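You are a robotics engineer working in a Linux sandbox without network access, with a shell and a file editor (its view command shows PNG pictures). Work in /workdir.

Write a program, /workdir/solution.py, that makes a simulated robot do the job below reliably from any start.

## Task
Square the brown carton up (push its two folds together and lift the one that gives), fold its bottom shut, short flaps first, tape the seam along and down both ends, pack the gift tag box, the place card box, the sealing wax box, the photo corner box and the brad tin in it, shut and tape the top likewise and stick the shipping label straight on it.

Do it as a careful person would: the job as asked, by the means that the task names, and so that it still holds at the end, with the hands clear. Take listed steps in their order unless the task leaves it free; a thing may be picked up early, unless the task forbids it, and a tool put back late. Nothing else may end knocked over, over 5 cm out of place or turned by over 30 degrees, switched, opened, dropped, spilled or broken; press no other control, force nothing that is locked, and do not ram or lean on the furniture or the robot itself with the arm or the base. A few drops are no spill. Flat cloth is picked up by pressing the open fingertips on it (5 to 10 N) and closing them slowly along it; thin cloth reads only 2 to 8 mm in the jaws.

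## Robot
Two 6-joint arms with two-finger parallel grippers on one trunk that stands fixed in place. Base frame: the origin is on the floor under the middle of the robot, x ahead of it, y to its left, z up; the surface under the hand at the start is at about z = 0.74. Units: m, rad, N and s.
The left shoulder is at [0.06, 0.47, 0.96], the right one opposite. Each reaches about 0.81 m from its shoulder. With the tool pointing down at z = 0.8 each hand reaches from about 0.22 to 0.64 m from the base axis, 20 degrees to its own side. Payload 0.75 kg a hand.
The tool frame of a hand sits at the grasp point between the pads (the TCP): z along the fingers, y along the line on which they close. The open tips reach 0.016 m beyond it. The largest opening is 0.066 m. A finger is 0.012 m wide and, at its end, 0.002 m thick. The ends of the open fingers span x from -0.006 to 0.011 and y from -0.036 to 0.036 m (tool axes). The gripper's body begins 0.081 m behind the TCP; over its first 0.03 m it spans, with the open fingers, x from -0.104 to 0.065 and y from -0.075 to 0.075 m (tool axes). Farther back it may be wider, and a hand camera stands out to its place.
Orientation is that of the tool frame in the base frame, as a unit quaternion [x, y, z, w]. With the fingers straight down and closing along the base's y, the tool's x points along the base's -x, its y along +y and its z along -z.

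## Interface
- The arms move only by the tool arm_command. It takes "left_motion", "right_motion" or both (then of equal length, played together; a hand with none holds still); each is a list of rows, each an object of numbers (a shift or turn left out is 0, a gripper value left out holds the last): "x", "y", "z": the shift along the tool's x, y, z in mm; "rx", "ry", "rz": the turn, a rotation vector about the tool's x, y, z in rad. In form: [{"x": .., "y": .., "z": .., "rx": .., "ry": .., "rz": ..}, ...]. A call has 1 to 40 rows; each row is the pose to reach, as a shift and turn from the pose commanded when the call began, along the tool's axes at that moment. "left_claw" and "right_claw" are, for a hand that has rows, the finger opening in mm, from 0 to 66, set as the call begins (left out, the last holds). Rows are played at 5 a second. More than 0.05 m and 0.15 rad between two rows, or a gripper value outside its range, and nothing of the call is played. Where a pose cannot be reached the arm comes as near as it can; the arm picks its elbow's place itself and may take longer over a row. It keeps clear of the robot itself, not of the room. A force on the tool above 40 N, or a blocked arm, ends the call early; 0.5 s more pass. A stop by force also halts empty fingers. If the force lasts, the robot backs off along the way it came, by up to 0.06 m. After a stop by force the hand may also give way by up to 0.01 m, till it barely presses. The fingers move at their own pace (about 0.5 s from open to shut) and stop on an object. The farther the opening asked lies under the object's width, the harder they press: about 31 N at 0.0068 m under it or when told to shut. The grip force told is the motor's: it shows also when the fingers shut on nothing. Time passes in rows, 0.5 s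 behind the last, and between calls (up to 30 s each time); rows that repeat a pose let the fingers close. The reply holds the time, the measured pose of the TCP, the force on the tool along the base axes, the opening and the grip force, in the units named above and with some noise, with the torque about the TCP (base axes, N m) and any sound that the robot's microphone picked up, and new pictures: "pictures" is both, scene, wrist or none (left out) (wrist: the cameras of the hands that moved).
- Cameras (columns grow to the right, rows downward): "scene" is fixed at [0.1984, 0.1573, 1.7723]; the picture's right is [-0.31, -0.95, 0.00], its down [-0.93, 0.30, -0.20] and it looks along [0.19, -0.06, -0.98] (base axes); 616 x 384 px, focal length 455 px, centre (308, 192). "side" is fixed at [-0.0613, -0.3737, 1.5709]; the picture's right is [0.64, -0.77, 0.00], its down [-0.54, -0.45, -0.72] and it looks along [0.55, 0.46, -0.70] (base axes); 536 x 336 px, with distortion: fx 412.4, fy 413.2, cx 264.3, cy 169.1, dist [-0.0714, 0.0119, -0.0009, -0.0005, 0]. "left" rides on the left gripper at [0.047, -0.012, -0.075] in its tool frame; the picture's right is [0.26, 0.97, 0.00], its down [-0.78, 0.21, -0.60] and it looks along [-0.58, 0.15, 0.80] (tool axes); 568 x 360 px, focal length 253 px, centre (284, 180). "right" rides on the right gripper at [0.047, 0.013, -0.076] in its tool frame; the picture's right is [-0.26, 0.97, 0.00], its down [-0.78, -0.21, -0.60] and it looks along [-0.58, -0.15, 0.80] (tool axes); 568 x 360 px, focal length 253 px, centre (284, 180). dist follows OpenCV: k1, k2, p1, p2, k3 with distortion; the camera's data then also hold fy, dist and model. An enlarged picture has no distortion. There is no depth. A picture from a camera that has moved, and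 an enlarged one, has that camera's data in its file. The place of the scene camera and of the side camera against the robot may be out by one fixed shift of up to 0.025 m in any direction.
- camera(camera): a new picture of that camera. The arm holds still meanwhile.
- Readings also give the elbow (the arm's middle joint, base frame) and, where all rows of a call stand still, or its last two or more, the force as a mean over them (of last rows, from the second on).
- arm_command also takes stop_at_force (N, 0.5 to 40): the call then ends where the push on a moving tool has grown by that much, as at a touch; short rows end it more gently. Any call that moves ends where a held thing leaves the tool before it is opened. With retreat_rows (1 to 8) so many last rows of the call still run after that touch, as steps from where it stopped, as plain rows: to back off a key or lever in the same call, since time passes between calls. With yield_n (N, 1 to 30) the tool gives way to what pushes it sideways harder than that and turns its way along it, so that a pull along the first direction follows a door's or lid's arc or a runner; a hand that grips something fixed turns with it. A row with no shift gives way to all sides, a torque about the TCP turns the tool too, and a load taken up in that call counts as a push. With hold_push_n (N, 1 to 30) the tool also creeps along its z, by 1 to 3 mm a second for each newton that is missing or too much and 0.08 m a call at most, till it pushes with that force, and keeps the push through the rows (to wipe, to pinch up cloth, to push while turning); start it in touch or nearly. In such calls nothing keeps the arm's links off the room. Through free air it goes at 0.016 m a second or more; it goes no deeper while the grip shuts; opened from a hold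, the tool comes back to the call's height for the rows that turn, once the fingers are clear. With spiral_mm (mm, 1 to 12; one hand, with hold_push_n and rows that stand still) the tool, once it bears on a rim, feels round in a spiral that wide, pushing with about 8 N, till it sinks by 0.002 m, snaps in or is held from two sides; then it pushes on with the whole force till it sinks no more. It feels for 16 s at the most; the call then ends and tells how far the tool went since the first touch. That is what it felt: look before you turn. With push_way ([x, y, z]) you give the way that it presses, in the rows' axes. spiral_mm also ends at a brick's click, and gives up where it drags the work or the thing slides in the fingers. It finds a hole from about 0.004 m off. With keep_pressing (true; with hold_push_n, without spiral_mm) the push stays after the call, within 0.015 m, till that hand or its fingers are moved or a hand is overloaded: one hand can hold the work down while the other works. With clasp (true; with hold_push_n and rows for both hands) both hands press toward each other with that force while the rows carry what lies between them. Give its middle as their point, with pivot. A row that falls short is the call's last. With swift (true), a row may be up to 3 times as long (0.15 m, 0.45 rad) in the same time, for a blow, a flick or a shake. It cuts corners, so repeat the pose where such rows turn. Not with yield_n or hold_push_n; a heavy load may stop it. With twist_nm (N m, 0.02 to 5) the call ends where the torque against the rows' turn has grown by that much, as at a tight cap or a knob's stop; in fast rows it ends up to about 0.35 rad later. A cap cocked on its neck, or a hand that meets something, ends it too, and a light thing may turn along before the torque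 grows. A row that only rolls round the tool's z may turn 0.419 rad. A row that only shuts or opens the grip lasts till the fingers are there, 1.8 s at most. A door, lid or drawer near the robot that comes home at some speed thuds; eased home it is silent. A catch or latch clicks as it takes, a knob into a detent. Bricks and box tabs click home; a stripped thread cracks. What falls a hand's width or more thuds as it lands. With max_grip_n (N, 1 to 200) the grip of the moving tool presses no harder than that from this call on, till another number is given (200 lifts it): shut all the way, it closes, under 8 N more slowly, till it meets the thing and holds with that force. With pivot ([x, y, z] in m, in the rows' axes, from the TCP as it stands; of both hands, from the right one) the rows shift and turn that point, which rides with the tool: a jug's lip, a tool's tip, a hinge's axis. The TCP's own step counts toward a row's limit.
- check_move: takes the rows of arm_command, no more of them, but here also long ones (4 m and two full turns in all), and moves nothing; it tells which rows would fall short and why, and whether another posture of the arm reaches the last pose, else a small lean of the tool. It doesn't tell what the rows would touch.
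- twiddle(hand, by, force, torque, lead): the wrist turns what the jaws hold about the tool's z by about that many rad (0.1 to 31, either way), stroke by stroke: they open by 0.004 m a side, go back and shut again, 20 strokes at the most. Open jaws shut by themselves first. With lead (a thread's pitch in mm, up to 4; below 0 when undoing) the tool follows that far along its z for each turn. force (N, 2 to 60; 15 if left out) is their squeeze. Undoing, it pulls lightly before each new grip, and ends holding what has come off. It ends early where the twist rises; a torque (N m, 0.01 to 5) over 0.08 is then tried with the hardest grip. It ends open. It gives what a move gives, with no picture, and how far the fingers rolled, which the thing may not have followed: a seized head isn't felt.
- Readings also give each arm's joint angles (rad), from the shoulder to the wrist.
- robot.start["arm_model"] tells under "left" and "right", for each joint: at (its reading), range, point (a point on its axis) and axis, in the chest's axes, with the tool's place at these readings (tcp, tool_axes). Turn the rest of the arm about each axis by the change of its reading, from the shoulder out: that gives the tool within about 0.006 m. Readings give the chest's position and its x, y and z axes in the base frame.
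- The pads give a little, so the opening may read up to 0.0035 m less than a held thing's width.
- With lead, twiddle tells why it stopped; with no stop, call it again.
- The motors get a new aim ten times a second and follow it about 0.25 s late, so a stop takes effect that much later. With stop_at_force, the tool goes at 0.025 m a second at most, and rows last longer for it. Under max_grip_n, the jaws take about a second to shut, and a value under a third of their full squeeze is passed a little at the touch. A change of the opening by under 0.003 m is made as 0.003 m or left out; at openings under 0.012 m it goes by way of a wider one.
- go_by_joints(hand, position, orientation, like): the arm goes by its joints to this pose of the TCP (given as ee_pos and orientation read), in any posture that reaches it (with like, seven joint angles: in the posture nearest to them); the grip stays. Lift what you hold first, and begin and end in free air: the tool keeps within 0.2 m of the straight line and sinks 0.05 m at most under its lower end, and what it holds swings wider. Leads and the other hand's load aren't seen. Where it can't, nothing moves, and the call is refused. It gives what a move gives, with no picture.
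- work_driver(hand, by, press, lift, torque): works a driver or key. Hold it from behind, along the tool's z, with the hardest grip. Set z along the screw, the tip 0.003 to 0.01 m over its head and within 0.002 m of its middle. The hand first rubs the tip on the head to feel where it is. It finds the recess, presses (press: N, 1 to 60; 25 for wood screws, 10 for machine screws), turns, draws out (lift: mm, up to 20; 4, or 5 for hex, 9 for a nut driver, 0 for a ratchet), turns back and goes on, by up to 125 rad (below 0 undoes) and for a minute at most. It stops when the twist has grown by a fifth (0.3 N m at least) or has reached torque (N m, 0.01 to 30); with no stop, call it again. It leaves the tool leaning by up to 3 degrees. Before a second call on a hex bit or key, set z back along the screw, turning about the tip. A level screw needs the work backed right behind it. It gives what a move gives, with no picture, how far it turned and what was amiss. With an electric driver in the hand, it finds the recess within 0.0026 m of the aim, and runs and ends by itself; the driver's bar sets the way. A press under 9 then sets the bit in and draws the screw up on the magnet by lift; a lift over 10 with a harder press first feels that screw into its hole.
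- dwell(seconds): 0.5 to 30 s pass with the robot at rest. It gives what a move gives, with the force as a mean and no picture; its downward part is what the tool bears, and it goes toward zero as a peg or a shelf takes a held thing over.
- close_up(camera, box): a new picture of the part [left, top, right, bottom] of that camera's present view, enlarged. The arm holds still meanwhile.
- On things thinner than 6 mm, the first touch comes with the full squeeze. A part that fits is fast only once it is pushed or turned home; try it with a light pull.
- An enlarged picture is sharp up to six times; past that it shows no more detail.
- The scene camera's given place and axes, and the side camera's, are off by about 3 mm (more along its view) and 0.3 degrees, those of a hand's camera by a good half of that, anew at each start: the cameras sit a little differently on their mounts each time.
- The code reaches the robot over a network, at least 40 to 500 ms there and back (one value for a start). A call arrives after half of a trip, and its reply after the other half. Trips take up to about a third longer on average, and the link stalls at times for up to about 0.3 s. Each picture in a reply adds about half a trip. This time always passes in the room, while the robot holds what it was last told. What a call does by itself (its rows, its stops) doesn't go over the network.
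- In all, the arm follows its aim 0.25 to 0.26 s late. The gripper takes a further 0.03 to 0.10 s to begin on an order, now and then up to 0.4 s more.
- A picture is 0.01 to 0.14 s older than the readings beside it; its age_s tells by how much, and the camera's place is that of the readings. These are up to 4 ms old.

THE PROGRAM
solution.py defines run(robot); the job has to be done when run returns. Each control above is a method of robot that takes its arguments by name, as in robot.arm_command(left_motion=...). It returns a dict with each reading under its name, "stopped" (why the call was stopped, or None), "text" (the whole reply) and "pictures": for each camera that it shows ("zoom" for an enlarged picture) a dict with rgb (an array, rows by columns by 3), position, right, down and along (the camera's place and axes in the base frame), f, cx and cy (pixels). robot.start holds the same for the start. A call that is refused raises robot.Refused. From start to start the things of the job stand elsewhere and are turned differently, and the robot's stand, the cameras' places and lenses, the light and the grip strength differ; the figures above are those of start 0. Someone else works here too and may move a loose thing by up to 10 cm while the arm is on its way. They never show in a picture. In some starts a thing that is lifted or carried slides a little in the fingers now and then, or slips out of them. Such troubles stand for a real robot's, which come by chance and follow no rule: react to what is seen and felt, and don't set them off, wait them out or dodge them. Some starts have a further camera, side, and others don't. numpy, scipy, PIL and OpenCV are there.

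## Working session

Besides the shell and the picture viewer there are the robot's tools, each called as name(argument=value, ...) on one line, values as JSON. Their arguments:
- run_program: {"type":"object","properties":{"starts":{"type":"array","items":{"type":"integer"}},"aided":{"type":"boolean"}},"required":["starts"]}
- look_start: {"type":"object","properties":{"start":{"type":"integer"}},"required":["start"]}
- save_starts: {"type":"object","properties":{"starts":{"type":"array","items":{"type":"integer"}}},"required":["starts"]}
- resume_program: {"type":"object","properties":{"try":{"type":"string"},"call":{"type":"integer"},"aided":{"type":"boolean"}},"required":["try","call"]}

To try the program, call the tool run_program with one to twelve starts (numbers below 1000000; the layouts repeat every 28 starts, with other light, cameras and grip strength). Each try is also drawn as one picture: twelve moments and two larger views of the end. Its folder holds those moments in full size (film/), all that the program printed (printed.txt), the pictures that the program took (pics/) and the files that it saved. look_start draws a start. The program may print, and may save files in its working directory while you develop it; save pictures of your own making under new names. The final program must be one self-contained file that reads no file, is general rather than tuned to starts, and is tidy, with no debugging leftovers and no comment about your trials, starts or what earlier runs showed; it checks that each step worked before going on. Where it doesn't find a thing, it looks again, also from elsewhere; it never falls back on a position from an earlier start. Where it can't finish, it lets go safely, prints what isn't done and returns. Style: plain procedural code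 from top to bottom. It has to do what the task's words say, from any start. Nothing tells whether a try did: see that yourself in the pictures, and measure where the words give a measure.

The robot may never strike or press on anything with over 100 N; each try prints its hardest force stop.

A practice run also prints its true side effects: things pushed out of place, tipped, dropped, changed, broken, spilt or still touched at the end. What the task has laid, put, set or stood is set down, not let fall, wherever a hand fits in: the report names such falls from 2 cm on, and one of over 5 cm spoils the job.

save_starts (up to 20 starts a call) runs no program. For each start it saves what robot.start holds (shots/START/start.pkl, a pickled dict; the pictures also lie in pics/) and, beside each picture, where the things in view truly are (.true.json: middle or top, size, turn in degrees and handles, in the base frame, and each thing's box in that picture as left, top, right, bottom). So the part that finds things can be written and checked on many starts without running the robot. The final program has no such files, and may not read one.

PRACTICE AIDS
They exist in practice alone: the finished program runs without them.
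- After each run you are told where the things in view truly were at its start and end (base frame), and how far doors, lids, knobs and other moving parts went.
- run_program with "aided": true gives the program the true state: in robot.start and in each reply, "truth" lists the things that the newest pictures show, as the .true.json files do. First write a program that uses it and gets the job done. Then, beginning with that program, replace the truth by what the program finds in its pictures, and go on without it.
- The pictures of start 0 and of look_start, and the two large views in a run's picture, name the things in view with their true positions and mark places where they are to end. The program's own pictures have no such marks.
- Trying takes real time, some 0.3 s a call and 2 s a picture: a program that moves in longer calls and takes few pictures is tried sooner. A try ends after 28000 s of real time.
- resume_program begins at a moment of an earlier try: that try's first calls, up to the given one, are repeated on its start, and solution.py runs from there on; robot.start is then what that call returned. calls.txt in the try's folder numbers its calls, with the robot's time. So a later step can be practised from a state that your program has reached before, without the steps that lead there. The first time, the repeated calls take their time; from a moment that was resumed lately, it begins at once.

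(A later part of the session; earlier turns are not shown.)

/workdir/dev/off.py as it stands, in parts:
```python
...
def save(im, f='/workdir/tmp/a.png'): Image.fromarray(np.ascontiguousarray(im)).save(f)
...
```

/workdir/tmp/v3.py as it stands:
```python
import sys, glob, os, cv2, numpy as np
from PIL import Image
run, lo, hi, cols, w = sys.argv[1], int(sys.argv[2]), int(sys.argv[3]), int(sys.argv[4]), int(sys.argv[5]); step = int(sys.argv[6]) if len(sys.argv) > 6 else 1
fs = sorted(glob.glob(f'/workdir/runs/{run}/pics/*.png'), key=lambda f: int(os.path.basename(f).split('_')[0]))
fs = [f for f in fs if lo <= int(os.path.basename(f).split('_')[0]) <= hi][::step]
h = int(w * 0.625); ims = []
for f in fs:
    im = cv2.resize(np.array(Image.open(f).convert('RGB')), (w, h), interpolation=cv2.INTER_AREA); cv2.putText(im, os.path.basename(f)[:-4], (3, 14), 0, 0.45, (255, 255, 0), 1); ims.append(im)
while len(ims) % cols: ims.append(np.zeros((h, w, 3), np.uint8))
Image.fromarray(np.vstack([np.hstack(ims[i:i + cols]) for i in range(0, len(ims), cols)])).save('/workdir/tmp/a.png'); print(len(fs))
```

View /workdir/tmp/a.png

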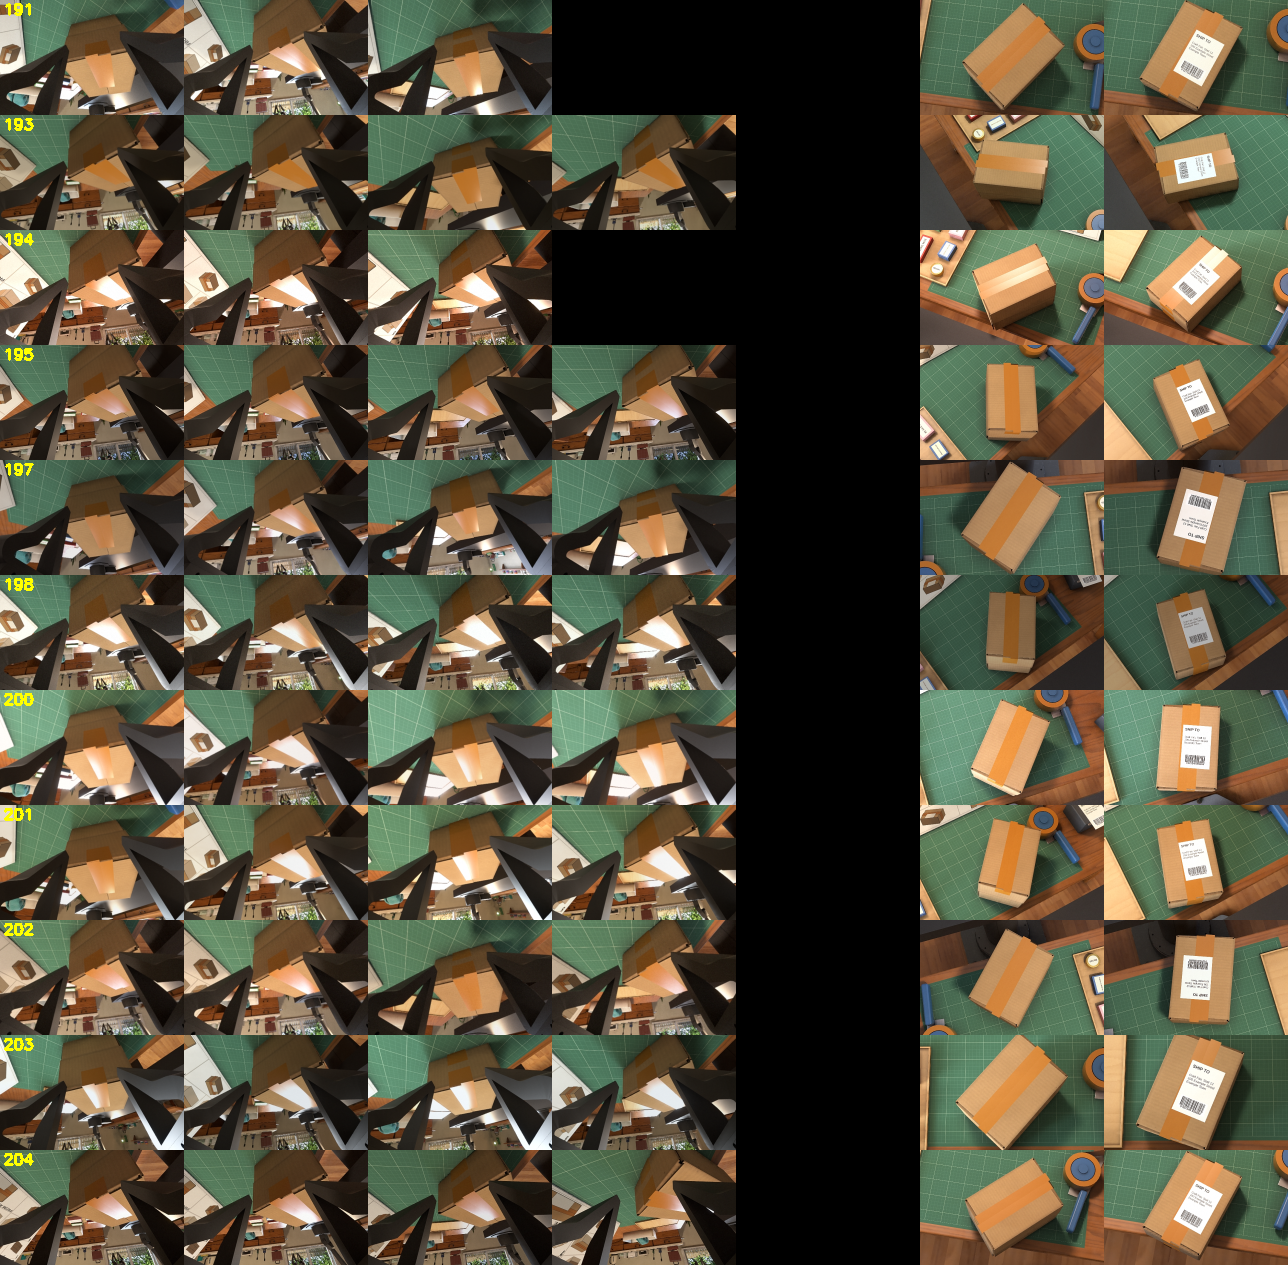

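```bash
cd /workdir; cat > tmp/df.py <<'E'
import sys, difflib, glob, os
def seq(run):
    L=[l.split() for l in open(f'/workdir/runs/{run}/calls.txt')]
    return L, ''.join({'arm_command':'a','go_by_joints':'j','close_up':'Z','camera':'C'}.get(l[3],'?') for l in L)
L0,a=seq(sys.argv[1])
for run in sys.argv[2:]:
    L,b=seq(run); pics=sorted(int(os.path.basename(f).split('_')[0]) for f in glob.glob(f'/workdir/runs/{run}/pics/*.png')); pics=[p for p in pics if p]
    idx=[i for i,c in enumerate(b) if c in 'ZC']
    print(run, len(pics), len(idx))
    for tag,i1,i2,j1,j2 in difflib.SequenceMatcher(None,a,b,autojunk=False).get_opcodes():
        if tag!='equal' and (j2-j1)-(i2-i1)>=4:
            k=min(len(pics)-1,sum(i<j1 for i in idx)); print('  call',j1,'t',L[j1][1],'pic',pics[k],b[j1:j2][:70])
E
python3 tmp/df.py 183_start203 183_start195 183_start202 183_start191 183_start197
```

```text
183_start195 202 202
  call 95 t 192.4 pic 123 aZaaaaaaaajjZ
  call 156 t 306.1 pic 191 ZZZjjaCaaaaCZjjjCZjjaZaaaajjaCZaaaaaaaCZaaaaaaaaCZjjajjjjjCZjCZaaaajjZ
183_start202 230 230
  call 73 t 100.4 pic 98 jjajajZZjjaZaaaaaaajjZZjjaZaaaaaajjZZjjaZaaaaaaajjZZjjaZaaaaaajjZZjjaZ
  call 217 t 389.3 pic 259 aZaaaaaaaaajjZ
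  call 248 t 433.7 pic 292 aZjjj
  call 542 t 887.7 pic 607 aaaaaaajjZZjaCaaajZZjaCjZjaCaaaZjjZjaaaajjZZjaCaaaaaaZjjZjaa
  call 673 t 1073.4 pic 747 jjajj
  call 778 t 1228.2 pic 845 jjjaZaaa
  call 788 t 1249.4 pic 854 jjaZaaaZjjjaZaaaZjjjZZZjjaCaaaaCZjjjCZjjaZaaaajjaCZaaaaaaaaCZaaaaaaaaC
183_start191 208 208
  call 50 t 73.9 pic 66 jjaZaaaaaZjjaZaaaaaaaaaaaaaaaaaaaaaaajj
  call 114 t 163.3 pic 154 aaaaaaaaaajjZjjjaZaaaaaZjjaZaaaaaaaaaaaaaaaaaaaajjZjjjaZaaaaaZjjaZaaaa
  call 365 t 580.3 pic 419 jjjjaZaaaZ
  call 780 t 1258.7 pic 848 jjjjaZaaaZ
  call 889 t 1429.2 pic 957 jZZjj
  call 911 t 1456.3 pic 986 jjjj
183_start197 208 208
  call 50 t 81.3 pic 67 jjaZaaaaa
  call 69 t 108.9 pic 109 aaaaaaaaaaaaaaaajjZjjjaZaaaaaZjjaZaaaaaaaaaaaaaaaajjZjjjaZaaaaaZjjaZaa
  call 219 t 378.0 pic 264 aajjjZjjaZaaajjZZZZjjaCaaaaaaaCZjjjCZjjaZaaaajjaCZaaaaaaaCZaaaaaaaaCZj
  call 872 t 1510.7 pic 944 jaaa
```

```bash
cd /workdir; python3 tmp/v3.py 183_start202 55 190 7 216; sed -n 55,82p runs/183_start202/calls.txt | awk '{printf "%s:%s%s ", $1,$2,substr($4,1,1)}'
```

```text
27
55:72.6c 56:73.7a 57:74.7a 58:77.8a 59:78.5a 60:79.9a 61:80.0c 62:82.0g 63:83.6g 64:84.8a 65:84.8c 66:86.5a 67:87.7a 68:88.5a 69:89.3a 70:90.9a 71:92.3a 72:94.6a 73:99.7a 74:100.4g 75:101.2g 76:102.6a 77:104.8g 78:106.6a 79:109.2g 80:110.6c 81:111.6c 82:114.4g 
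```

View /workdir/tmp/a.png

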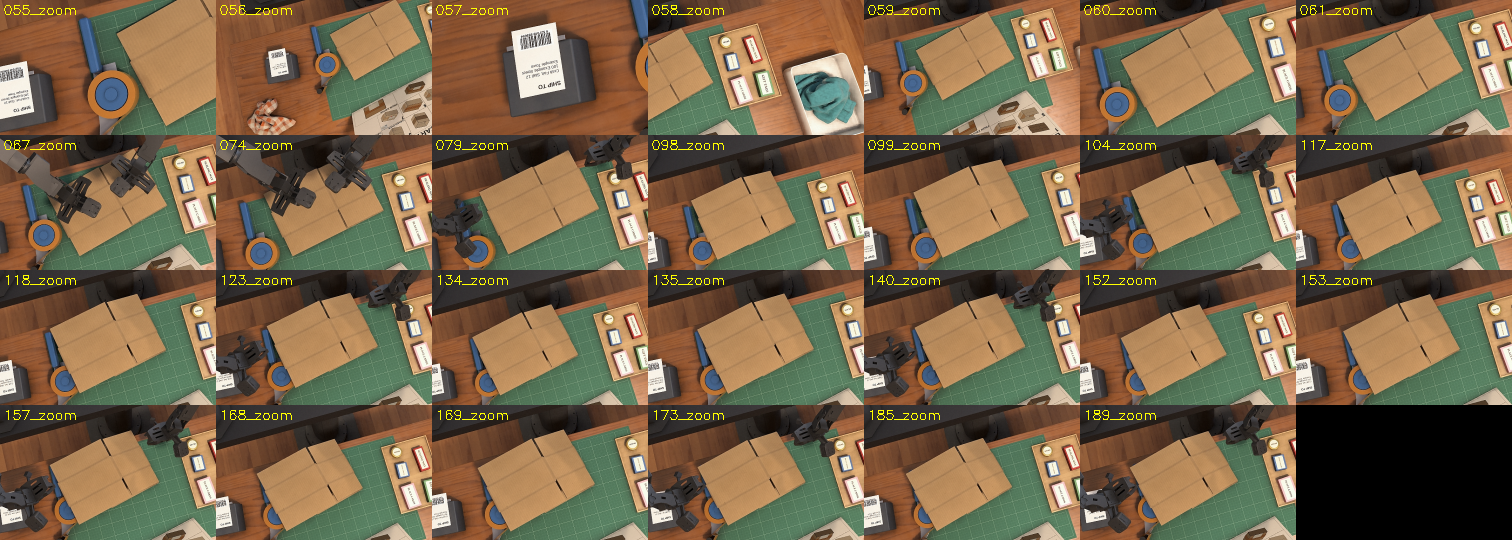

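```bash
cd /workdir; grep -n "^def " src/p5_carton.py | tr '\n' ' '; sed -n '/^def squeez/,/^def stand_on_top/p' src/p5_carton.py | head -150
```

```text
8:def come_near(ways, opening): 15:def still_there(within=0.012): 21:def come_to_carton(plan, opening): 31:def span(): 35:def rise(*hands, by=0.1): 41:def nudge(hand, start, move, name): 54:def clasp(spot, across, z, turned, off): 65:def clasp_spare(spot, across, z): 70:def plan_middle(): 77:def floor_room(spot): 83:def floor_path(goal): 90:def slide_flat(goal): 113:def fold_tool(spot, hand, tilt, turn=0): 117:def folds(spot, angle, squeeze=0.0, slid=0.0, height=0.749, slopes=(0.2, 0.2)): 126:def fold_ways(spot, hand, angle=0, wide=0.012): 133:def squaring_spare(spot): 141:def drift_for(spot): 146:def open_out(height, wide): 203:def stands_open(): 214:def square_up(): 236:def turn_over(stance, across, z, goal, goal_z, top, raised=0.0): 268:def shove(by): 285:def stand_on_top(): 306:def swinging_ways(hand, spot, end, line, reach, count=2): 320:def best_stroke(goal): 336:def swing_to(goal): 353:def turn_to(goal): 361:def stand_upright(): 
```

```bash
cd /workdir; python3 - <<'E'
import cv2, numpy as np
from PIL import Image
import glob
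ims=[]
for n in (79,98,104,117,189,202,206,216):
    f=[f for k in range(n,n+14) for f in glob.glob(f'/workdir/runs/183_start202/pics/{k:03d}_*.png')][0]
    im=cv2.resize(np.array(Image.open(f).convert('RGB')),(384,240),interpolation=cv2.INTER_AREA); cv2.putText(im,f[-12:-4],(3,14),0,0.5,(255,255,0),1); ims.append(im)
Image.fromarray(np.vstack([np.hstack(ims[:4]),np.hstack(ims[4:])])).save('/workdir/tmp/a.png')
E
sed -n 82,200p runs/183_start202/calls.txt | awk '{printf "%s%s ", substr($4,1,1), int($2)}'
```

```text
g114 g116 a117 c117 a119 a120 a121 a122 a127 a130 a135 g137 g139 c139 c140 g143 g145 a146 c146 a148 a149 a150 a155 a158 a163 g165 g168 c168 c168 g171 g173 a174 c174 a176 a177 a178 a179 a184 a187 a192 g194 g197 c197 c198 g200 g202 a203 c203 a205 a206 a207 a212 a215 a220 g222 g225 c225 c225 g228 g230 a231 c231 a233 a234 a235 a236 a240 a243 a248 g251 g253 c253 g256 g258 a260 c260 a261 a263 a263 a267 a270 a275 g278 g280 c280 c281 g284 g286 a287 c287 a289 a290 a291 a295 a298 a303 g306 g308 c308 c309 g311 g313 g315 a316 c316 a318 a319 a320 a320 a325 a328 a333 g336 g338 c340 g343 g345 g347 g349 
```

View /workdir/tmp/a.png

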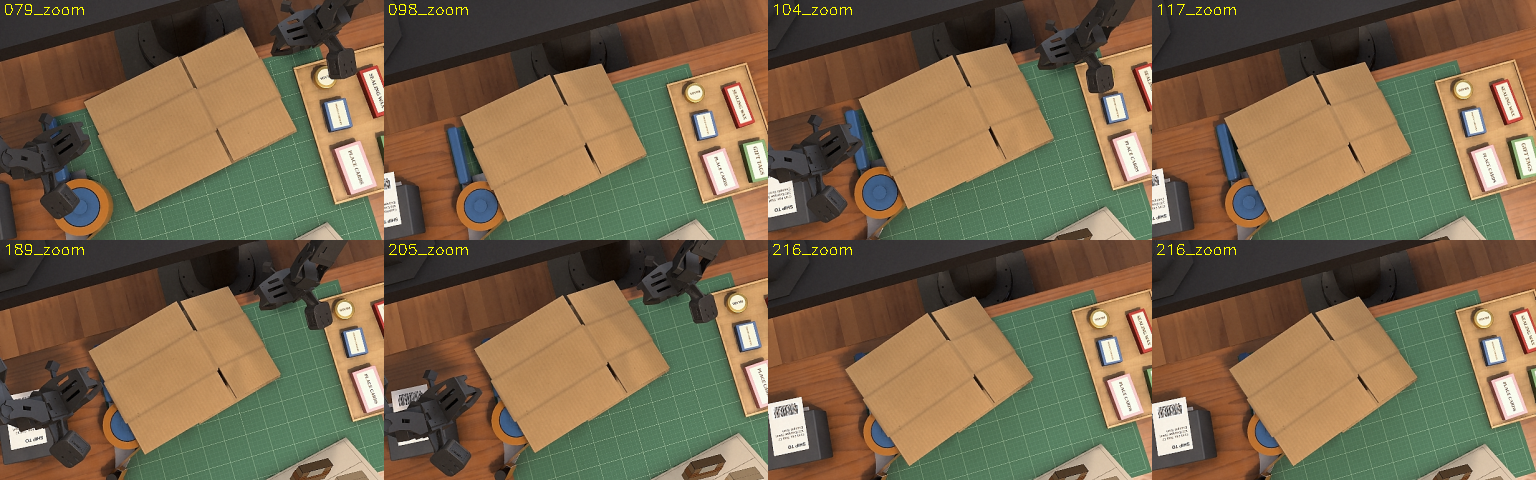

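```bash
cd /workdir; sed -n 111,234p src/p5_carton.py; python3 tmp/v3.py 183_start202 214 275 6 250
```

```text
def fold_tool(spot, hand, tilt, turn=0):
    return tool(spot[2] + 90 + 90 * SIDE[hand] + turn, tilt, -90 * SIDE[hand])


def folds(spot, angle, squeeze=0.0, slid=0.0, height=0.749, slopes=(0.2, 0.2)):
    """Where the fingertips hold the two folds with the walls at this angle, if they aim into them by squeeze, at these slopes."""
    across, sunk = -0.025 - squeeze / 2, np.interp(angle, (20, 60, 100, 130), (0, 0.005, 0.005, 0))
    low = TABLE + np.interp(angle, (25, 70), (0.0025, 0.0055))
    high = max(height, 0.7435 - sunk + 0.15 * np.sin(angle * DEG))
    return dict(left=at(spot, 0.18 + slid - squeeze, across, low + squeeze * slopes[0]),
                right=at(spot, -0.042 + slid + squeeze - 0.15 * np.cos(angle * DEG), across, high + squeeze * slopes[1]))


def fold_ways(spot, hand, angle=0, wide=0.012):
    """Ways for a hand to come down beside its fold; the left one so wide of it."""
    p = folds(spot, angle, -0.012 * (angle > 0))[hand] + wide * (hand == 'left') * heading(spot[2])
    return [[tip(p + up * Z, fold_tool(spot, hand, tilt, turn)) for up in (0.08, 0.014, 0)]
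            for turn in (0, 15 * SIDE[hand]) for tilt in ((33, 30) if hand == 'left' else (30, 26))]


def squaring_spare(spot):
    """What there is to spare in opening the carton out at this spot, and in clasping it afterward."""
    opened = np.r_[at(spot, 0.06 + drift_for(spot), 0, 0)[:2], spot[2]]
    clasping = [spare(hand, [T], 0.046, ('carton',)) + 0.05 for hand, T in clasp(opened, 0, 0.853, 0, 0.02).items()]
    return [8 * floor_room(spot)] + clasping + [max(spare(hand, way[2:], 0, ('table', 'carton')) for way in fold_ways(spot, hand)[1::2])
                                                for hand in SIDE]


def drift_for(spot):
    """How far the carton is slid to the right while it opens, so that it ends up in the middle."""
    return np.clip(PLACE['middle'][1] - spot[1] - 0.07, -0.06, 0)


def open_out(height, wide):
    """Push the two folds together, lift the right one, which gives, and take it well over the top, as it springs back."""
    spot, start = SPOT['carton'][:3], SPOT['carton'][3] * (STATE['stance'] == 'lying')
    if start:
        spot = np.r_[at(spot, 0.075 * np.cos(start * DEG) - 0.07, 0, 0)[:2], spot[2]]
    a, drift, slopes = heading(spot[2]), drift_for(spot) * (start < 60), [0.2, 0.2]
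    ways = {hand: choose(hand, fold_ways(spot, hand, start, wide), 0, ('table', 'carton'), 0.04) for hand in SIDE}
    high = choose('right', [[tip(folds(spot, angle, 0, drift)['right'], fold_tool(spot, 'right', 45, turn)) for angle in (90, 140)]
                            for turn in (0, -15, -30)], 0, ('carton',))[0]

    def hands(angles, squeezes):
        stations = []
        for angle, squeeze in np.broadcast(angles, squeezes):
            points = folds(spot, angle, squeeze / 1000, drift * np.interp(angle, (60, 90), (0, 1)), height + 0.0008, slopes)
            lean = between(ways['right'][-1], high, np.interp(angle, (max(start, 30), 130), (0, 1)))
            stations.append(dict(left=tip(points['left'], ways['left'][-1][:3, :3]), right=tip(points['right'], lean[:3, :3])))
        return together(stations)

    def withdraw():
        go(0.006, **hands([0], -8))
        go(0.01, **{hand: [aim(hand) @ pose(-0.03 * Z), shifted(aim(hand) @ pose(-0.03 * Z), 0.06 * Z)] for hand in SIDE})

    approach('left', ways['left'])
    approach('right', ways['right'] + hands([90, 140], 0)['right'])
    jaws(left=0, right=0)
    if not still_there():
        return
    go(0.015, **{hand: way[1] for hand, way in ways.items()})
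    let_down(0.005, left=ways['left'][2], right=hands([start], -12 * (start > 0))['right'][0])
    if not start:
        if fingertip('left')[2] > TABLE + 0.006:
            return rise(*SIDE, by=0.08)
        slopes[:] = min(0.2, 0.8 * sag('left', -a) - 0.2), 0.8 * sag('right', a) - 0.17
        go(0.004, left=hands([0], 4)['left'])
        go(0.005, **hands([0], 14))
        for _ in range(2):
            miss = height + 0.0005 - fingertip('right')[2]
            if abs(miss) < 0.0016:
                break
            go(0.005, **hands([0], 2))
            slopes[1] += np.clip(miss / 0.014, -0.25, 0.25)
            down = hands([0], 0)['right'][0]
            go(0.005, right=[shifted(down, -0.003 * a), shifted(down, 0.014 * Z - 0.003 * a)])
            let_down(0.005, right=down)
            go(0.005, **hands([0], 14))
        flat, firm = span(), min(1, 29 / max(np.linalg.norm(STATE['readings'][hand + '_wrist_force']) for hand in SIDE))
        go(0.01, **hands([4, 6, 8, 10, 12, 15, 18, 21, 25], firm * np.array([15, 16, 17, 18, 18, 15, 12, 10, 8])))
        if not 0.004 < flat - span() < 0.015:
            go(0.01, **hands([15, 8, 3, 0], [10, 10, 10, 6]))
            return withdraw()
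    expect_carton('lying', np.r_[at(spot, 0.06 + drift, 0, 0)[:2], spot[2]], wall=80)
    go(0.012, **hands(np.r_[np.arange(start or 29, 94, 3), 95], 4))
    go(0.02, left=[shifted(aim('left'), 0.01 * a + 0.03 * Z), shifted(aim('left'), 0.14 * a + 0.18 * Z)])
    go(0.015, right=hands([*range(100, 141, 5), 140, *range(135, 94, -5)], 2)['right']
       + [shifted(hands([92], 0)['right'][0], 0.05 * Z - 0.02 * a)])


def stands_open():
    """See how the carton is: flat, partly open, or well open, which is what this tells."""
    if STATE['stance'] == 'lying':
        seen = see_carton(walls=(80, 55, 30, 8))
        if seen[3] > 10:
            return seen[3] > 70
        expect_carton('flat', seen)
    see_carton()
    return False


def square_up():
    plan_middle()
    x = PLACE['middle'][0]
    goal = best_plan(lambda spot: squaring_spare(spot) + [0.25 - 0.014 * abs(spot[2] - 90), 0.2 - 3 * abs(spot[0] - x)],
                     [(x + dx, SPOT['tray'][1] - y, turn) for dx in (-0.02, 0.01) for y in (0.32, 0.34) for turn in (84, 90, 96)],
                     [0.015, 0.01, 4])
    enough = min(0.04, min(squaring_spare(goal)) - 0.03)
    tries = STATE.setdefault('fold tries', [*zip((0.749, 0.749, 0.7503, 0.7477, 0.749, 0.7515, 0.7465, 0.749), (0.012, 0.018, 0.018, 0.012) * 2)])
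    for _ in tries:
        if stands_open():
            return
        for _ in range(4 * (STATE['stance'] == 'flat')):
            if apart(SPOT['carton'], goal) < 0.008 or apart(SPOT['carton'], goal) < 0.03 and min(squaring_spare(SPOT['carton'][:3])) > enough:
                break
            slide_flat(goal)
            see_carton()
        tries.append(tries.pop(0))
        open_out(*tries[-1])
        park()
    raise Failed('the carton did not open out')

9
```

View /workdir/tmp/a.png

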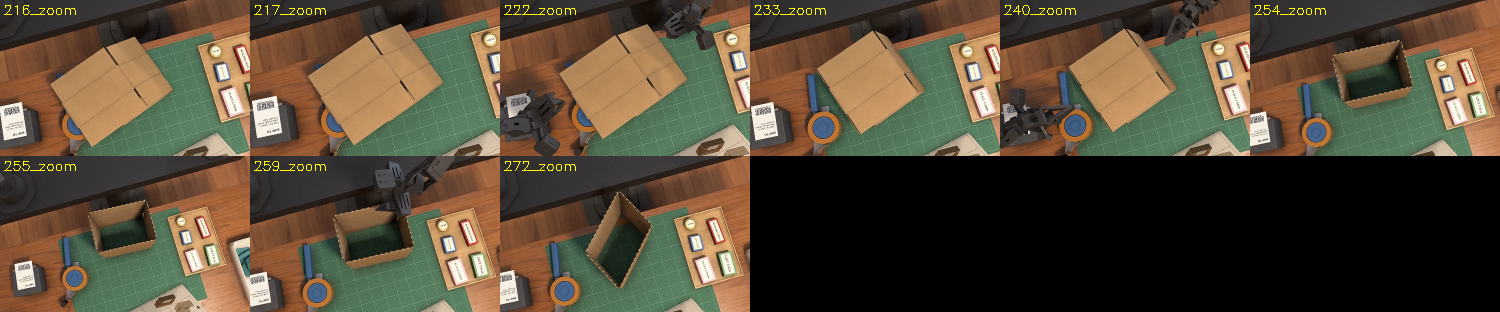

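```bash
cd /workdir; cat mk; grep -n "UNTIL\|until" dev/dbg.py | head -5; grep -n "open_out" -A8 dev/dbg.py | head -30; ./mk square_up
```

```text
#!/bin/bash
# ./mk final | ./mk [until: stage name or number of steps]   (dev build; resume finds its mark by the clock)
cd /workdir
if [ "$1" = final ]; then cat src/p*.py > solution.py
else cat src/p*.py dev/dbg.py > solution.py; [ -f tmp/extra.py ] && cat tmp/extra.py >> solution.py; echo "UNTIL = '$1'" >> solution.py; fi
python3 -m py_compile solution.py && python3 -m pyflakes solution.py 2>/dev/null | grep -v "imported but unused\|redefinition" | head; true
cat src/p*.py | grep -oE "^(def [a-z_]+|[A-Z_]+ =)" | sort | uniq -d | sed 's/^/DUPLICATE /'
138:            if name == UNTIL or UNTIL.isdigit() and names.index(name) >= first + int(UNTIL): break
```

```bash
cd /workdir; sed -n 1,70p dev/dbg.py | cut -c1-210; sed -n 125,150p dev/dbg.py | cut -c1-200
```

```text
# ================================================================== development overlay
import pickle, os, glob, time, traceback, json
from PIL import Image
np.set_printoptions(precision=3, suppress=True, linewidth=220, legacy='1.25')
DEV = dict(calls=0, truth={}, pics=[], shows=[], t0=time.time(), stage='')
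_call, _take, _fit_carton, _find, _play, _hop = call, take, fit_carton, find, play, hop
def clock(): return STATE['readings'].get('clock', 0)
def log(*a):
    with open('log.txt', 'a') as f: print('%4.0f' % clock(), *a, file=f)
    if str(a[0]) in ('FAILED', 'DONE'): print(*a)
def call(control, **k):
    DEV['calls'] += 1
    try: r = _call(control, **k)
    except STATE['robot'].Refused as e:
        DEV['calls'] -= 1; log('REFUSED', control, k.get('hand'), str(e)[:150], np.round(joints(k.get('hand', 'right')), 2), np.round(k.get('like', []), 2)); raise
    for t in r.get('truth') or []: DEV['truth'][t['name']] = dict(t, when=DEV['calls'])
    if r.get('stopped'): log('STOP', control, r['stopped'][:75], *[f"{h[0]} {np.round(apply(actual(h), FINGERTIP) * 1000).astype(int)} F{np.round(r[h + '_wrist_force']).astype(int)}" for h in SIDE])
    elif 'short by' in r.get('text', ''): log('SHORT', [s for s in r['text'].split('\n') if 'short by' in s][0][:110])
    for s in r.get('text', '').split('\n'):
        if s.startswith('heard'): log(s[:70])
    return r
def take(name, box=None):
    p = _take(name, box); p['n'] = len(DEV['pics']); DEV['last'] = p
    DEV['pics'].append(dict({k: v for k, v in p.items() if k != 'rgb'}, jpg=cv2.imencode('.webp', p['rgb'], [cv2.IMWRITE_WEBP_QUALITY, 98])[1], stage=DEV['stage'], clock=clock(), tools={h: actual(h) for h in SI
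    return p
def show(p, parts, text):
    im = p['rgb'].copy()
    if parts:
        L = paint(p, parts); im[cv2.dilate(L, np.ones((2, 2), np.uint8)) != cv2.erode(L, np.ones((2, 2), np.uint8))] = (255, 0, 255)
    cv2.putText(im, f"{p.get('n')} t{clock():.0f} {text}", (4, 22), 0, 0.7, (255, 255, 0), 2)
    DEV['shows'].append(1); Image.fromarray(im).save('show_%03d.jpg' % len(DEV['shows']), quality=88)
def fresh(name):
    t = DEV['truth'].get(name); return t if t and t['when'] >= DEV['calls'] - 1 else None
def flaps():
    return {n.split()[2][0] + n.split()[3][0]: round(t['now']) for n, t in DEV['truth'].items() if n.endswith(('flap', 'left wall')) and fresh(n) and abs(t.get('now', 0)) > 3}
def fit_carton(pictures, stance, guess, reach, swing):
    x, m, tot = _fit_carton(pictures, stance, guess, reach, swing); t = fresh('brown carton')
    log('carton', pictures[0]['n'], stance, np.round(x[:2] * 1000).astype(int), np.round(x[2], 1), np.round(x[3:]).astype(int), 'm%.2f' % m, 'd', np.round((x - guess)[:2] * 1000).astype(int), flaps() or '')
    show(pictures[0], carton_parts(stance, x), stance); return x, m, tot
def find(name, picture, guess, reach=0.0, swing=0):
    s, m = _find(name, picture, guess, reach, swing)
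    if reach < 0.1 or m < 0.45 or DEV['stage'] != 'look_round' or name in ITEMS:
        if DEV['stage'] != 'look_round' or m < 0.45 or name in ('tape gun', 'label', 'tray'):
            log(name, picture['camera'], picture['n'], np.round(s[:2] * 1000).astype(int), np.round(s[2], 1), 'm%.2f' % m)
            show(picture, [(k, apply(placed(s), q)) for k, q in shape_of(name)[0]], name)
    return s, m
def play(paths, hold=0, **o):
    _play(paths, hold, **o)
    with open('moves.txt', 'a') as f:
        for h in paths: print('%6.1f' % clock(), DEV['calls'], h[0], np.round(apply(aim(h), FINGERTIP) * 1000).astype(int), 'err', np.round((apply(actual(h), FINGERTIP) - apply(aim(h), FINGERTIP)) * 1000, 1), '
def true_gun():
    t = DEV['truth'].get('blue tape gun')
    if not t or t['when'] < DEV['calls'] - 3: return None
    T = inverse(actual('right')); c, h = [apply(T, p) for p in (t['centre'], t['handles'][0])]
    f = lambda x: np.r_[apply(gripped(x), [0.1405, 0.0505, 0]) - c, apply(gripped(x), [0.235, 0.033, 0]) - h]
    from scipy.optimize import least_squares
    return least_squares(f, np.zeros(4)).x
_see_grip, _contrast = see_grip, contrast
_turn_over = turn_over
def turn_over(*a): log('turn_over', a[0], a[6:]); _turn_over(*a)
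def grip_log(tag):
    x = true_gun(); T = actual('right'); c = SPOT['carton']; F = inverse(pose(on_top(c, 0, 0, 0), rot(Z, c[2] * DEG)))
    log(tag, 'F%.0f' % STATE['readings']['right_grip_force'], 'seat', np.round(GUN['seat'], 1), 'w%.1f' % (width('right') * 1000), 'roller', np.round(apply(F, (T @ gripped(GUN['seat']))[:3, 3]) * 1000).astype(i
    return x
def see_grip():
    r = _see_grip(); x = grip_log('grip %d' % (len(DEV['pics']) - 2)); p = DEV['last']; show(p, gun_parts(p, actual('right') @ gripped(GUN['seat'])), 'gun')
    if x is not None: DEV['pics'][-2].update(truth=x, width=width('right'))
    return r
        fs = [f for f in glob.glob('/workdir/runs/1*/marks/*.pkl') if abs(float(os.path.basename(f)[:7]) - robot.start['clock']) < 6 and f.split('/')[3] >= '113']
        fs = glob.glob(globals().get('MARKFILE', '')) or fs
        f = min(fs, key=lambda f: sum(np.abs(np.subtract(pickle.load(open(f, 'rb'))[0]['STATE']['readings'][k], robot.start[k])).sum() * w for k, w in (('left_joint angles', 100), ('right_joint angles
        saved, DEV['calls'] = pickle.load(open(f, 'rb')); RESUME = (0, os.path.basename(f)[8:-4])
        for k, v in saved.items(): globals()[k].update(v)
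        STATE['robot'] = robot; GUN.setdefault('tries', 0); STATE.setdefault('doubts', []); STATE['readings'].update(robot.start); first = names.index(RESUME[1]) if RESUME[1] in names else int(saved['
    if 'MARKFILE' in globals():
        for h in SIDE: halted(h)
        park()
    try:
        if 'experiment' in globals(): return experiment()
        for (step, _), name in zip(STEPS[first:], names[first:]):
            DEV['stage'] = name
            if name == UNTIL or UNTIL.isdigit() and names.index(name) >= first + int(UNTIL): break
            if name != 'calibrate': mark(name)
            for _ in range(6):
                if not attempt(step): break
                for _ in range(3):
                    if not attempt(let_go): break
            else: return
            if step.__name__ == 'calibrate': log('offsets', *[np.round(ARM[h]['offset'] / DEG, 1) for h in SIDE], 'mat', STATE['mat'])
        else: DEV['stage'] = 'end'; STATE['next'] = len(STEPS)
        mark(DEV['stage'])
        log('DONE', STATE['doubts'])
    finally:
        pickle.dump(DEV['pics'], open('pics.pkl', 'wb'))
```

```bash
cd /workdir; grep -n "names = " dev/dbg.py | cut -c1-200; ./mk stand_on_top; tail -1 solution.py
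```

```text
123:    begin(robot); first = 0; names = [s.__name__ for s, _ in STEPS]; names = [n + (str(names[:i].count(n) + 1) if n in names[:i] else '') for i, n in enumerate(names)]
UNTIL = 'stand_on_top'
```

run_program(starts=[202,191,197], aided=true)

```text
start 202: the program ran to its end; ended at 444 s after 280 calls; force stops 1, the hardest at 40 N; side effects: none; picture: runs/184_start202/film.png
truly, at the start (base frame, m): brown carton middle [0.428, 0.015, 0.742], turned -76.0 degrees; gift tag box middle [0.579, 0.325, 0.759], turned -93.0 degrees; brown carton inside top [0.387, 0.005, 0.818], turned -76.0 degrees; place card box middle [0.578, 0.235, 0.76], turned -87.0 degrees; sealing wax box middle [0.444, 0.326, 0.757], turned -87.0 degrees; photo corner box middle [0.468, 0.236, 0.758], turned -93.0 degrees; brad tin middle [0.388, 0.236, 0.756], turned -90.0 degrees; shipping label middle [0.439, -0.502, 0.815], turned -94.0 degrees; order tray middle [0.493, 0.28, 0.745], turned -90.0 degrees; brown carton front bottom flap middle [0.344, -0.006, 0.742], turned to 0.0 degrees (shut 90.0, open 0.0); brown carton left bottom flap middle [0.339, 0.029, 0.748], turned to 0.0 degrees (shut 90.0, open 0.0); brown carton back bottom flap middle [0.38, -0.151, 0.751], turned to 0.0 degrees (shut 90.0, open 0.0); brown carton left wall middle [0.42, 0.049, 0.748], turned to 2.0 degrees (shut 90.0, open 0.0); brown carton back wall middle [0.463, -0.131, 0.751], turned to 178.0 degrees (shut 90.0, open 0.0); brown carton left top flap middle [0.5, 0.069, 0.748], turned to 0.0 degrees (shut 90.0, open 0.0); brown carton front top flap middle [0.512, 0.035, 0.742], turned to 0.0 degrees (shut 90.0, open 0.0)
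truly, at the end (base frame, m): brown carton middle [0.392, -0.058, 0.742], turned -78.0 degrees; gift tag box middle [0.579, 0.325, 0.759], turned -93.0 degrees; brown carton inside top [0.351, -0.067, 0.818], turned -78.0 degrees; place card box middle [0.578, 0.235, 0.76], turned -87.0 degrees; sealing wax box middle [0.444, 0.326, 0.757], turned -87.0 degrees; photo corner box middle [0.468, 0.236, 0.758], turned -93.0 degrees; brad tin middle [0.388, 0.236, 0.756], turned -90.0 degrees; shipping label middle [0.439, -0.502, 0.815], turned -94.0 degrees; label feeder middle [0.465, -0.504, 0.777], turned -94.0 degrees
truly, parts that move: brown carton front bottom flap turns from 90 (shut) to 0 (open) degrees: 0 at the start, 0 to 0.2 on the way, 0.2 at the end; brown carton left bottom flap turns from 90 (shut) to 0 (open) degrees: 0 at the start, 0 to 0 on the way, 0 at the end; brown carton back bottom flap turns from 90 (shut) to 0 (open) degrees: 0 at the start, 0 to 0.5 on the way, 0.4 at the end; brown carton left wall turns from 90 (shut) to 0 (open) degrees: 2 at the start, 2 to 124.3 on the way, 73.8 at the end; brown carton back wall turns from 90 (shut) to 0 (open) degrees: 178 at the start, 55.7 to 178 on the way, 106.2 at the end; brown carton left top flap turns from 90 (shut) to 0 (open) degrees: 0 at the start, 0 to 0 on the way, 0 at the end; brown carton front top flap turns from 90 (shut) to 0 (open) degrees: 0 at the start, 0 to 0.3 on the way, 0.3 at the end; brown carton back top flap turns from 90 (shut) to 0 (open) degrees: 0 at the start, 0 to 0.1 on the way, 0.1 at the end
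FAILED square_up square_up Failed stopped in row 23 (left hand): the force on the tool passed its limit at 40 N (t ['square_up:1455', 'open_out:1421', 'go:445', 'play:2667', 'play:403', 'carry_on:416']
DONE []

start 191: the program ran to its end; ended at 119 s after 76 calls; force stops 0; side effects: none; picture: runs/184_start191/film.png
truly, at the start (base frame, m): brown carton middle [0.406, 0.085, 0.742], turned -82.0 degrees; gift tag box middle [0.52, 0.39, 0.759], turned -93.0 degrees; brown carton inside top [0.364, 0.079, 0.818], turned -82.0 degrees; place card box middle [0.52, 0.3, 0.76], turned -87.0 degrees; sealing wax box middle [0.385, 0.39, 0.757], turned -87.0 degrees; photo corner box middle [0.41, 0.3, 0.758], turned -93.0 degrees; brad tin middle [0.33, 0.3, 0.756], turned -90.0 degrees; shipping label middle [0.358, -0.416, 0.815], turned -86.0 degrees; brown carton back bottom flap middle [0.342, -0.076, 0.751], turned to 0.0 degrees (shut 90.0, open 0.0); brown carton front bottom flap middle [0.32, 0.073, 0.742], turned to 0.0 degrees (shut 90.0, open 0.0); brown carton left bottom flap middle [0.319, 0.108, 0.748], turned to 0.0 degrees (shut 90.0, open 0.0); brown carton back wall middle [0.428, -0.063, 0.751], turned to 178.0 degrees (shut 90.0, open 0.0); order tray middle [0.435, 0.345, 0.745], turned -90.0 degrees; brown carton left wall middle [0.401, 0.12, 0.748], turned to 2.0 degrees (shut 90.0, open 0.0); brown carton back top flap middle [0.513, -0.05, 0.751], turned to 0.0 degrees (shut 90.0, open 0.0); brown carton front top flap middle [0.491, 0.098, 0.742], turned to 0.0 degrees (shut 90.0, open 0.0)
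truly, at the end (base frame, m): brown carton middle [0.369, 0.076, 0.742], turned -80.0 degrees; gift tag box middle [0.52, 0.39, 0.759], turned -93.0 degrees; brown carton inside top [0.327, 0.069, 0.818], turned -80.0 degrees; place card box middle [0.52, 0.3, 0.76], turned -87.0 degrees; sealing wax box middle [0.385, 0.39, 0.757], turned -87.0 degrees; photo corner box middle [0.41, 0.3, 0.758], turned -93.0 degrees; brad tin middle [0.33, 0.3, 0.756], turned -90.0 degrees; shipping label middle [0.358, -0.416, 0.815], turned -86.0 degrees; label feeder middle [0.384, -0.415, 0.777], turned -86.0 degrees
truly, parts that move: brown carton back bottom flap turns from 90 (shut) to 0 (open) degrees: 0 at the start, 0 to 0 on the way, 0 at the end; brown carton front bottom flap turns from 90 (shut) to 0 (open) degrees: 0 at the start, 0 to 1 on the way, 0.8 at the end; brown carton left bottom flap turns from 90 (shut) to 0 (open) degrees: 0 at the start, 0 to 0 on the way, -0 at the end; brown carton back wall turns from 90 (shut) to 0 (open) degrees: 178 at the start, 56.2 to 178 on the way, 106.7 at the end; brown carton left wall turns from 90 (shut) to 0 (open) degrees: 2 at the start, 2 to 123.8 on the way, 73.3 at the end; brown carton back top flap turns from 90 (shut) to 0 (open) degrees: 0 at the start, 0 to 0 on the way, 0 at the end; brown carton front top flap turns from 90 (shut) to 0 (open) degrees: 0 at the start, 0 to 0.1 on the way, 0.1 at the end; brown carton left top flap turns from 90 (shut) to 0 (open) degrees: 0 at the start, 0 to 0 on the way, 0 at the end
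DONE []

start 197: the program ran to its end; ended at 192 s after 116 calls; force stops 0; side effects: none; picture: runs/184_start197/film.png
truly, at the start (base frame, m): brown carton middle [0.418, 0.033, 0.742], turned -77.0 degrees; gift tag box middle [0.518, 0.333, 0.759], turned -92.0 degrees; brown carton inside top [0.377, 0.023, 0.818], turned -77.0 degrees; place card box middle [0.52, 0.243, 0.76], turned -86.0 degrees; sealing wax box middle [0.383, 0.33, 0.757], turned -86.0 degrees; photo corner box middle [0.41, 0.241, 0.758], turned -92.0 degrees; brad tin middle [0.33, 0.239, 0.756], turned -89.0 degrees; shipping label middle [0.352, -0.47, 0.815], turned -78.0 degrees; order tray middle [0.434, 0.286, 0.745], turned -89.0 degrees; brown carton back bottom flap middle [0.368, -0.133, 0.751], turned to 0.0 degrees (shut 90.0, open 0.0); brown carton front bottom flap middle [0.334, 0.013, 0.742], turned to 0.0 degrees (shut 90.0, open 0.0); brown carton left bottom flap middle [0.33, 0.048, 0.748], turned to 0.0 degrees (shut 90.0, open 0.0); brown carton left top flap middle [0.491, 0.086, 0.748], turned to 0.0 degrees (shut 90.0, open 0.0); brown carton back wall middle [0.452, -0.113, 0.751], turned to 178.0 degrees (shut 90.0, open 0.0); teal t-shirt middle [0.631, 0.523, 0.776], its own corners (two of the hem, then the upper outer ends) [[0.635, 0.444, 0.745], [0.627, 0.516, 0.745], [0.729, 0.572, 0.745], [0.554, 0.468, 0.745]], the middle of its top edge [0.654, 0.607, 0.749], 20% lying open; brown carton left wall middle [0.41, 0.067, 0.748], turned to 2.0 degrees (shut 90.0, open 0.0)
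truly, at the end (base frame, m): brown carton middle [0.363, 0.024, 0.742], turned -79.0 degrees; gift tag box middle [0.518, 0.333, 0.759], turned -92.0 degrees; brown carton inside top [0.322, 0.016, 0.818], turned -79.0 degrees; place card box middle [0.52, 0.243, 0.76], turned -86.0 degrees; sealing wax box middle [0.383, 0.33, 0.757], turned -86.0 degrees; photo corner box middle [0.41, 0.241, 0.758], turned -92.0 degrees; brad tin middle [0.33, 0.239, 0.756], turned -89.0 degrees; shipping label middle [0.352, -0.47, 0.815], turned -78.0 degrees; label feeder middle [0.377, -0.465, 0.777], turned -78.0 degrees; checked napkin middle [0.609, -0.634, 0.76], its own corners [[0.537, -0.585, 0.741], [0.578, -0.693, 0.741], [0.577, -0.67, 0.778], [0.665, -0.513, 0.743]], 22% lying open
truly, parts that move: brown carton back bottom flap turns from 90 (shut) to 0 (open) degrees: 0 at the start, 0 to 0 on the way, 0 at the end; brown carton front bottom flap turns from 90 (shut) to 0 (open) degrees: 0 at the start, 0 to 0.1 on the way, 0.1 at the end; brown carton left bottom flap turns from 90 (shut) to 0 (open) degrees: 0 at the start, 0 to 0 on the way, -0 at the end; brown carton left top flap turns from 90 (shut) to 0 (open) degrees: 0 at the start, 0 to 0 on the way, -0 at the end; brown carton back wall turns from 90 (shut) to 0 (open) degrees: 178 at the start, 55.9 to 178 on the way, 105.2 at the end; brown carton left wall turns from 90 (shut) to 0 (open) degrees: 2 at the start, 2 to 124.1 on the way, 74.8 at the end; brown carton back top flap turns from 90 (shut) to 0 (open) degrees: 0 at the start, 0 to 0 on the way, 0 at the end; brown carton front top flap turns from 90 (shut) to 0 (open) degrees: 0 at the start, 0 to 0.1 on the way, 0.1 at the end
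DONE []
```

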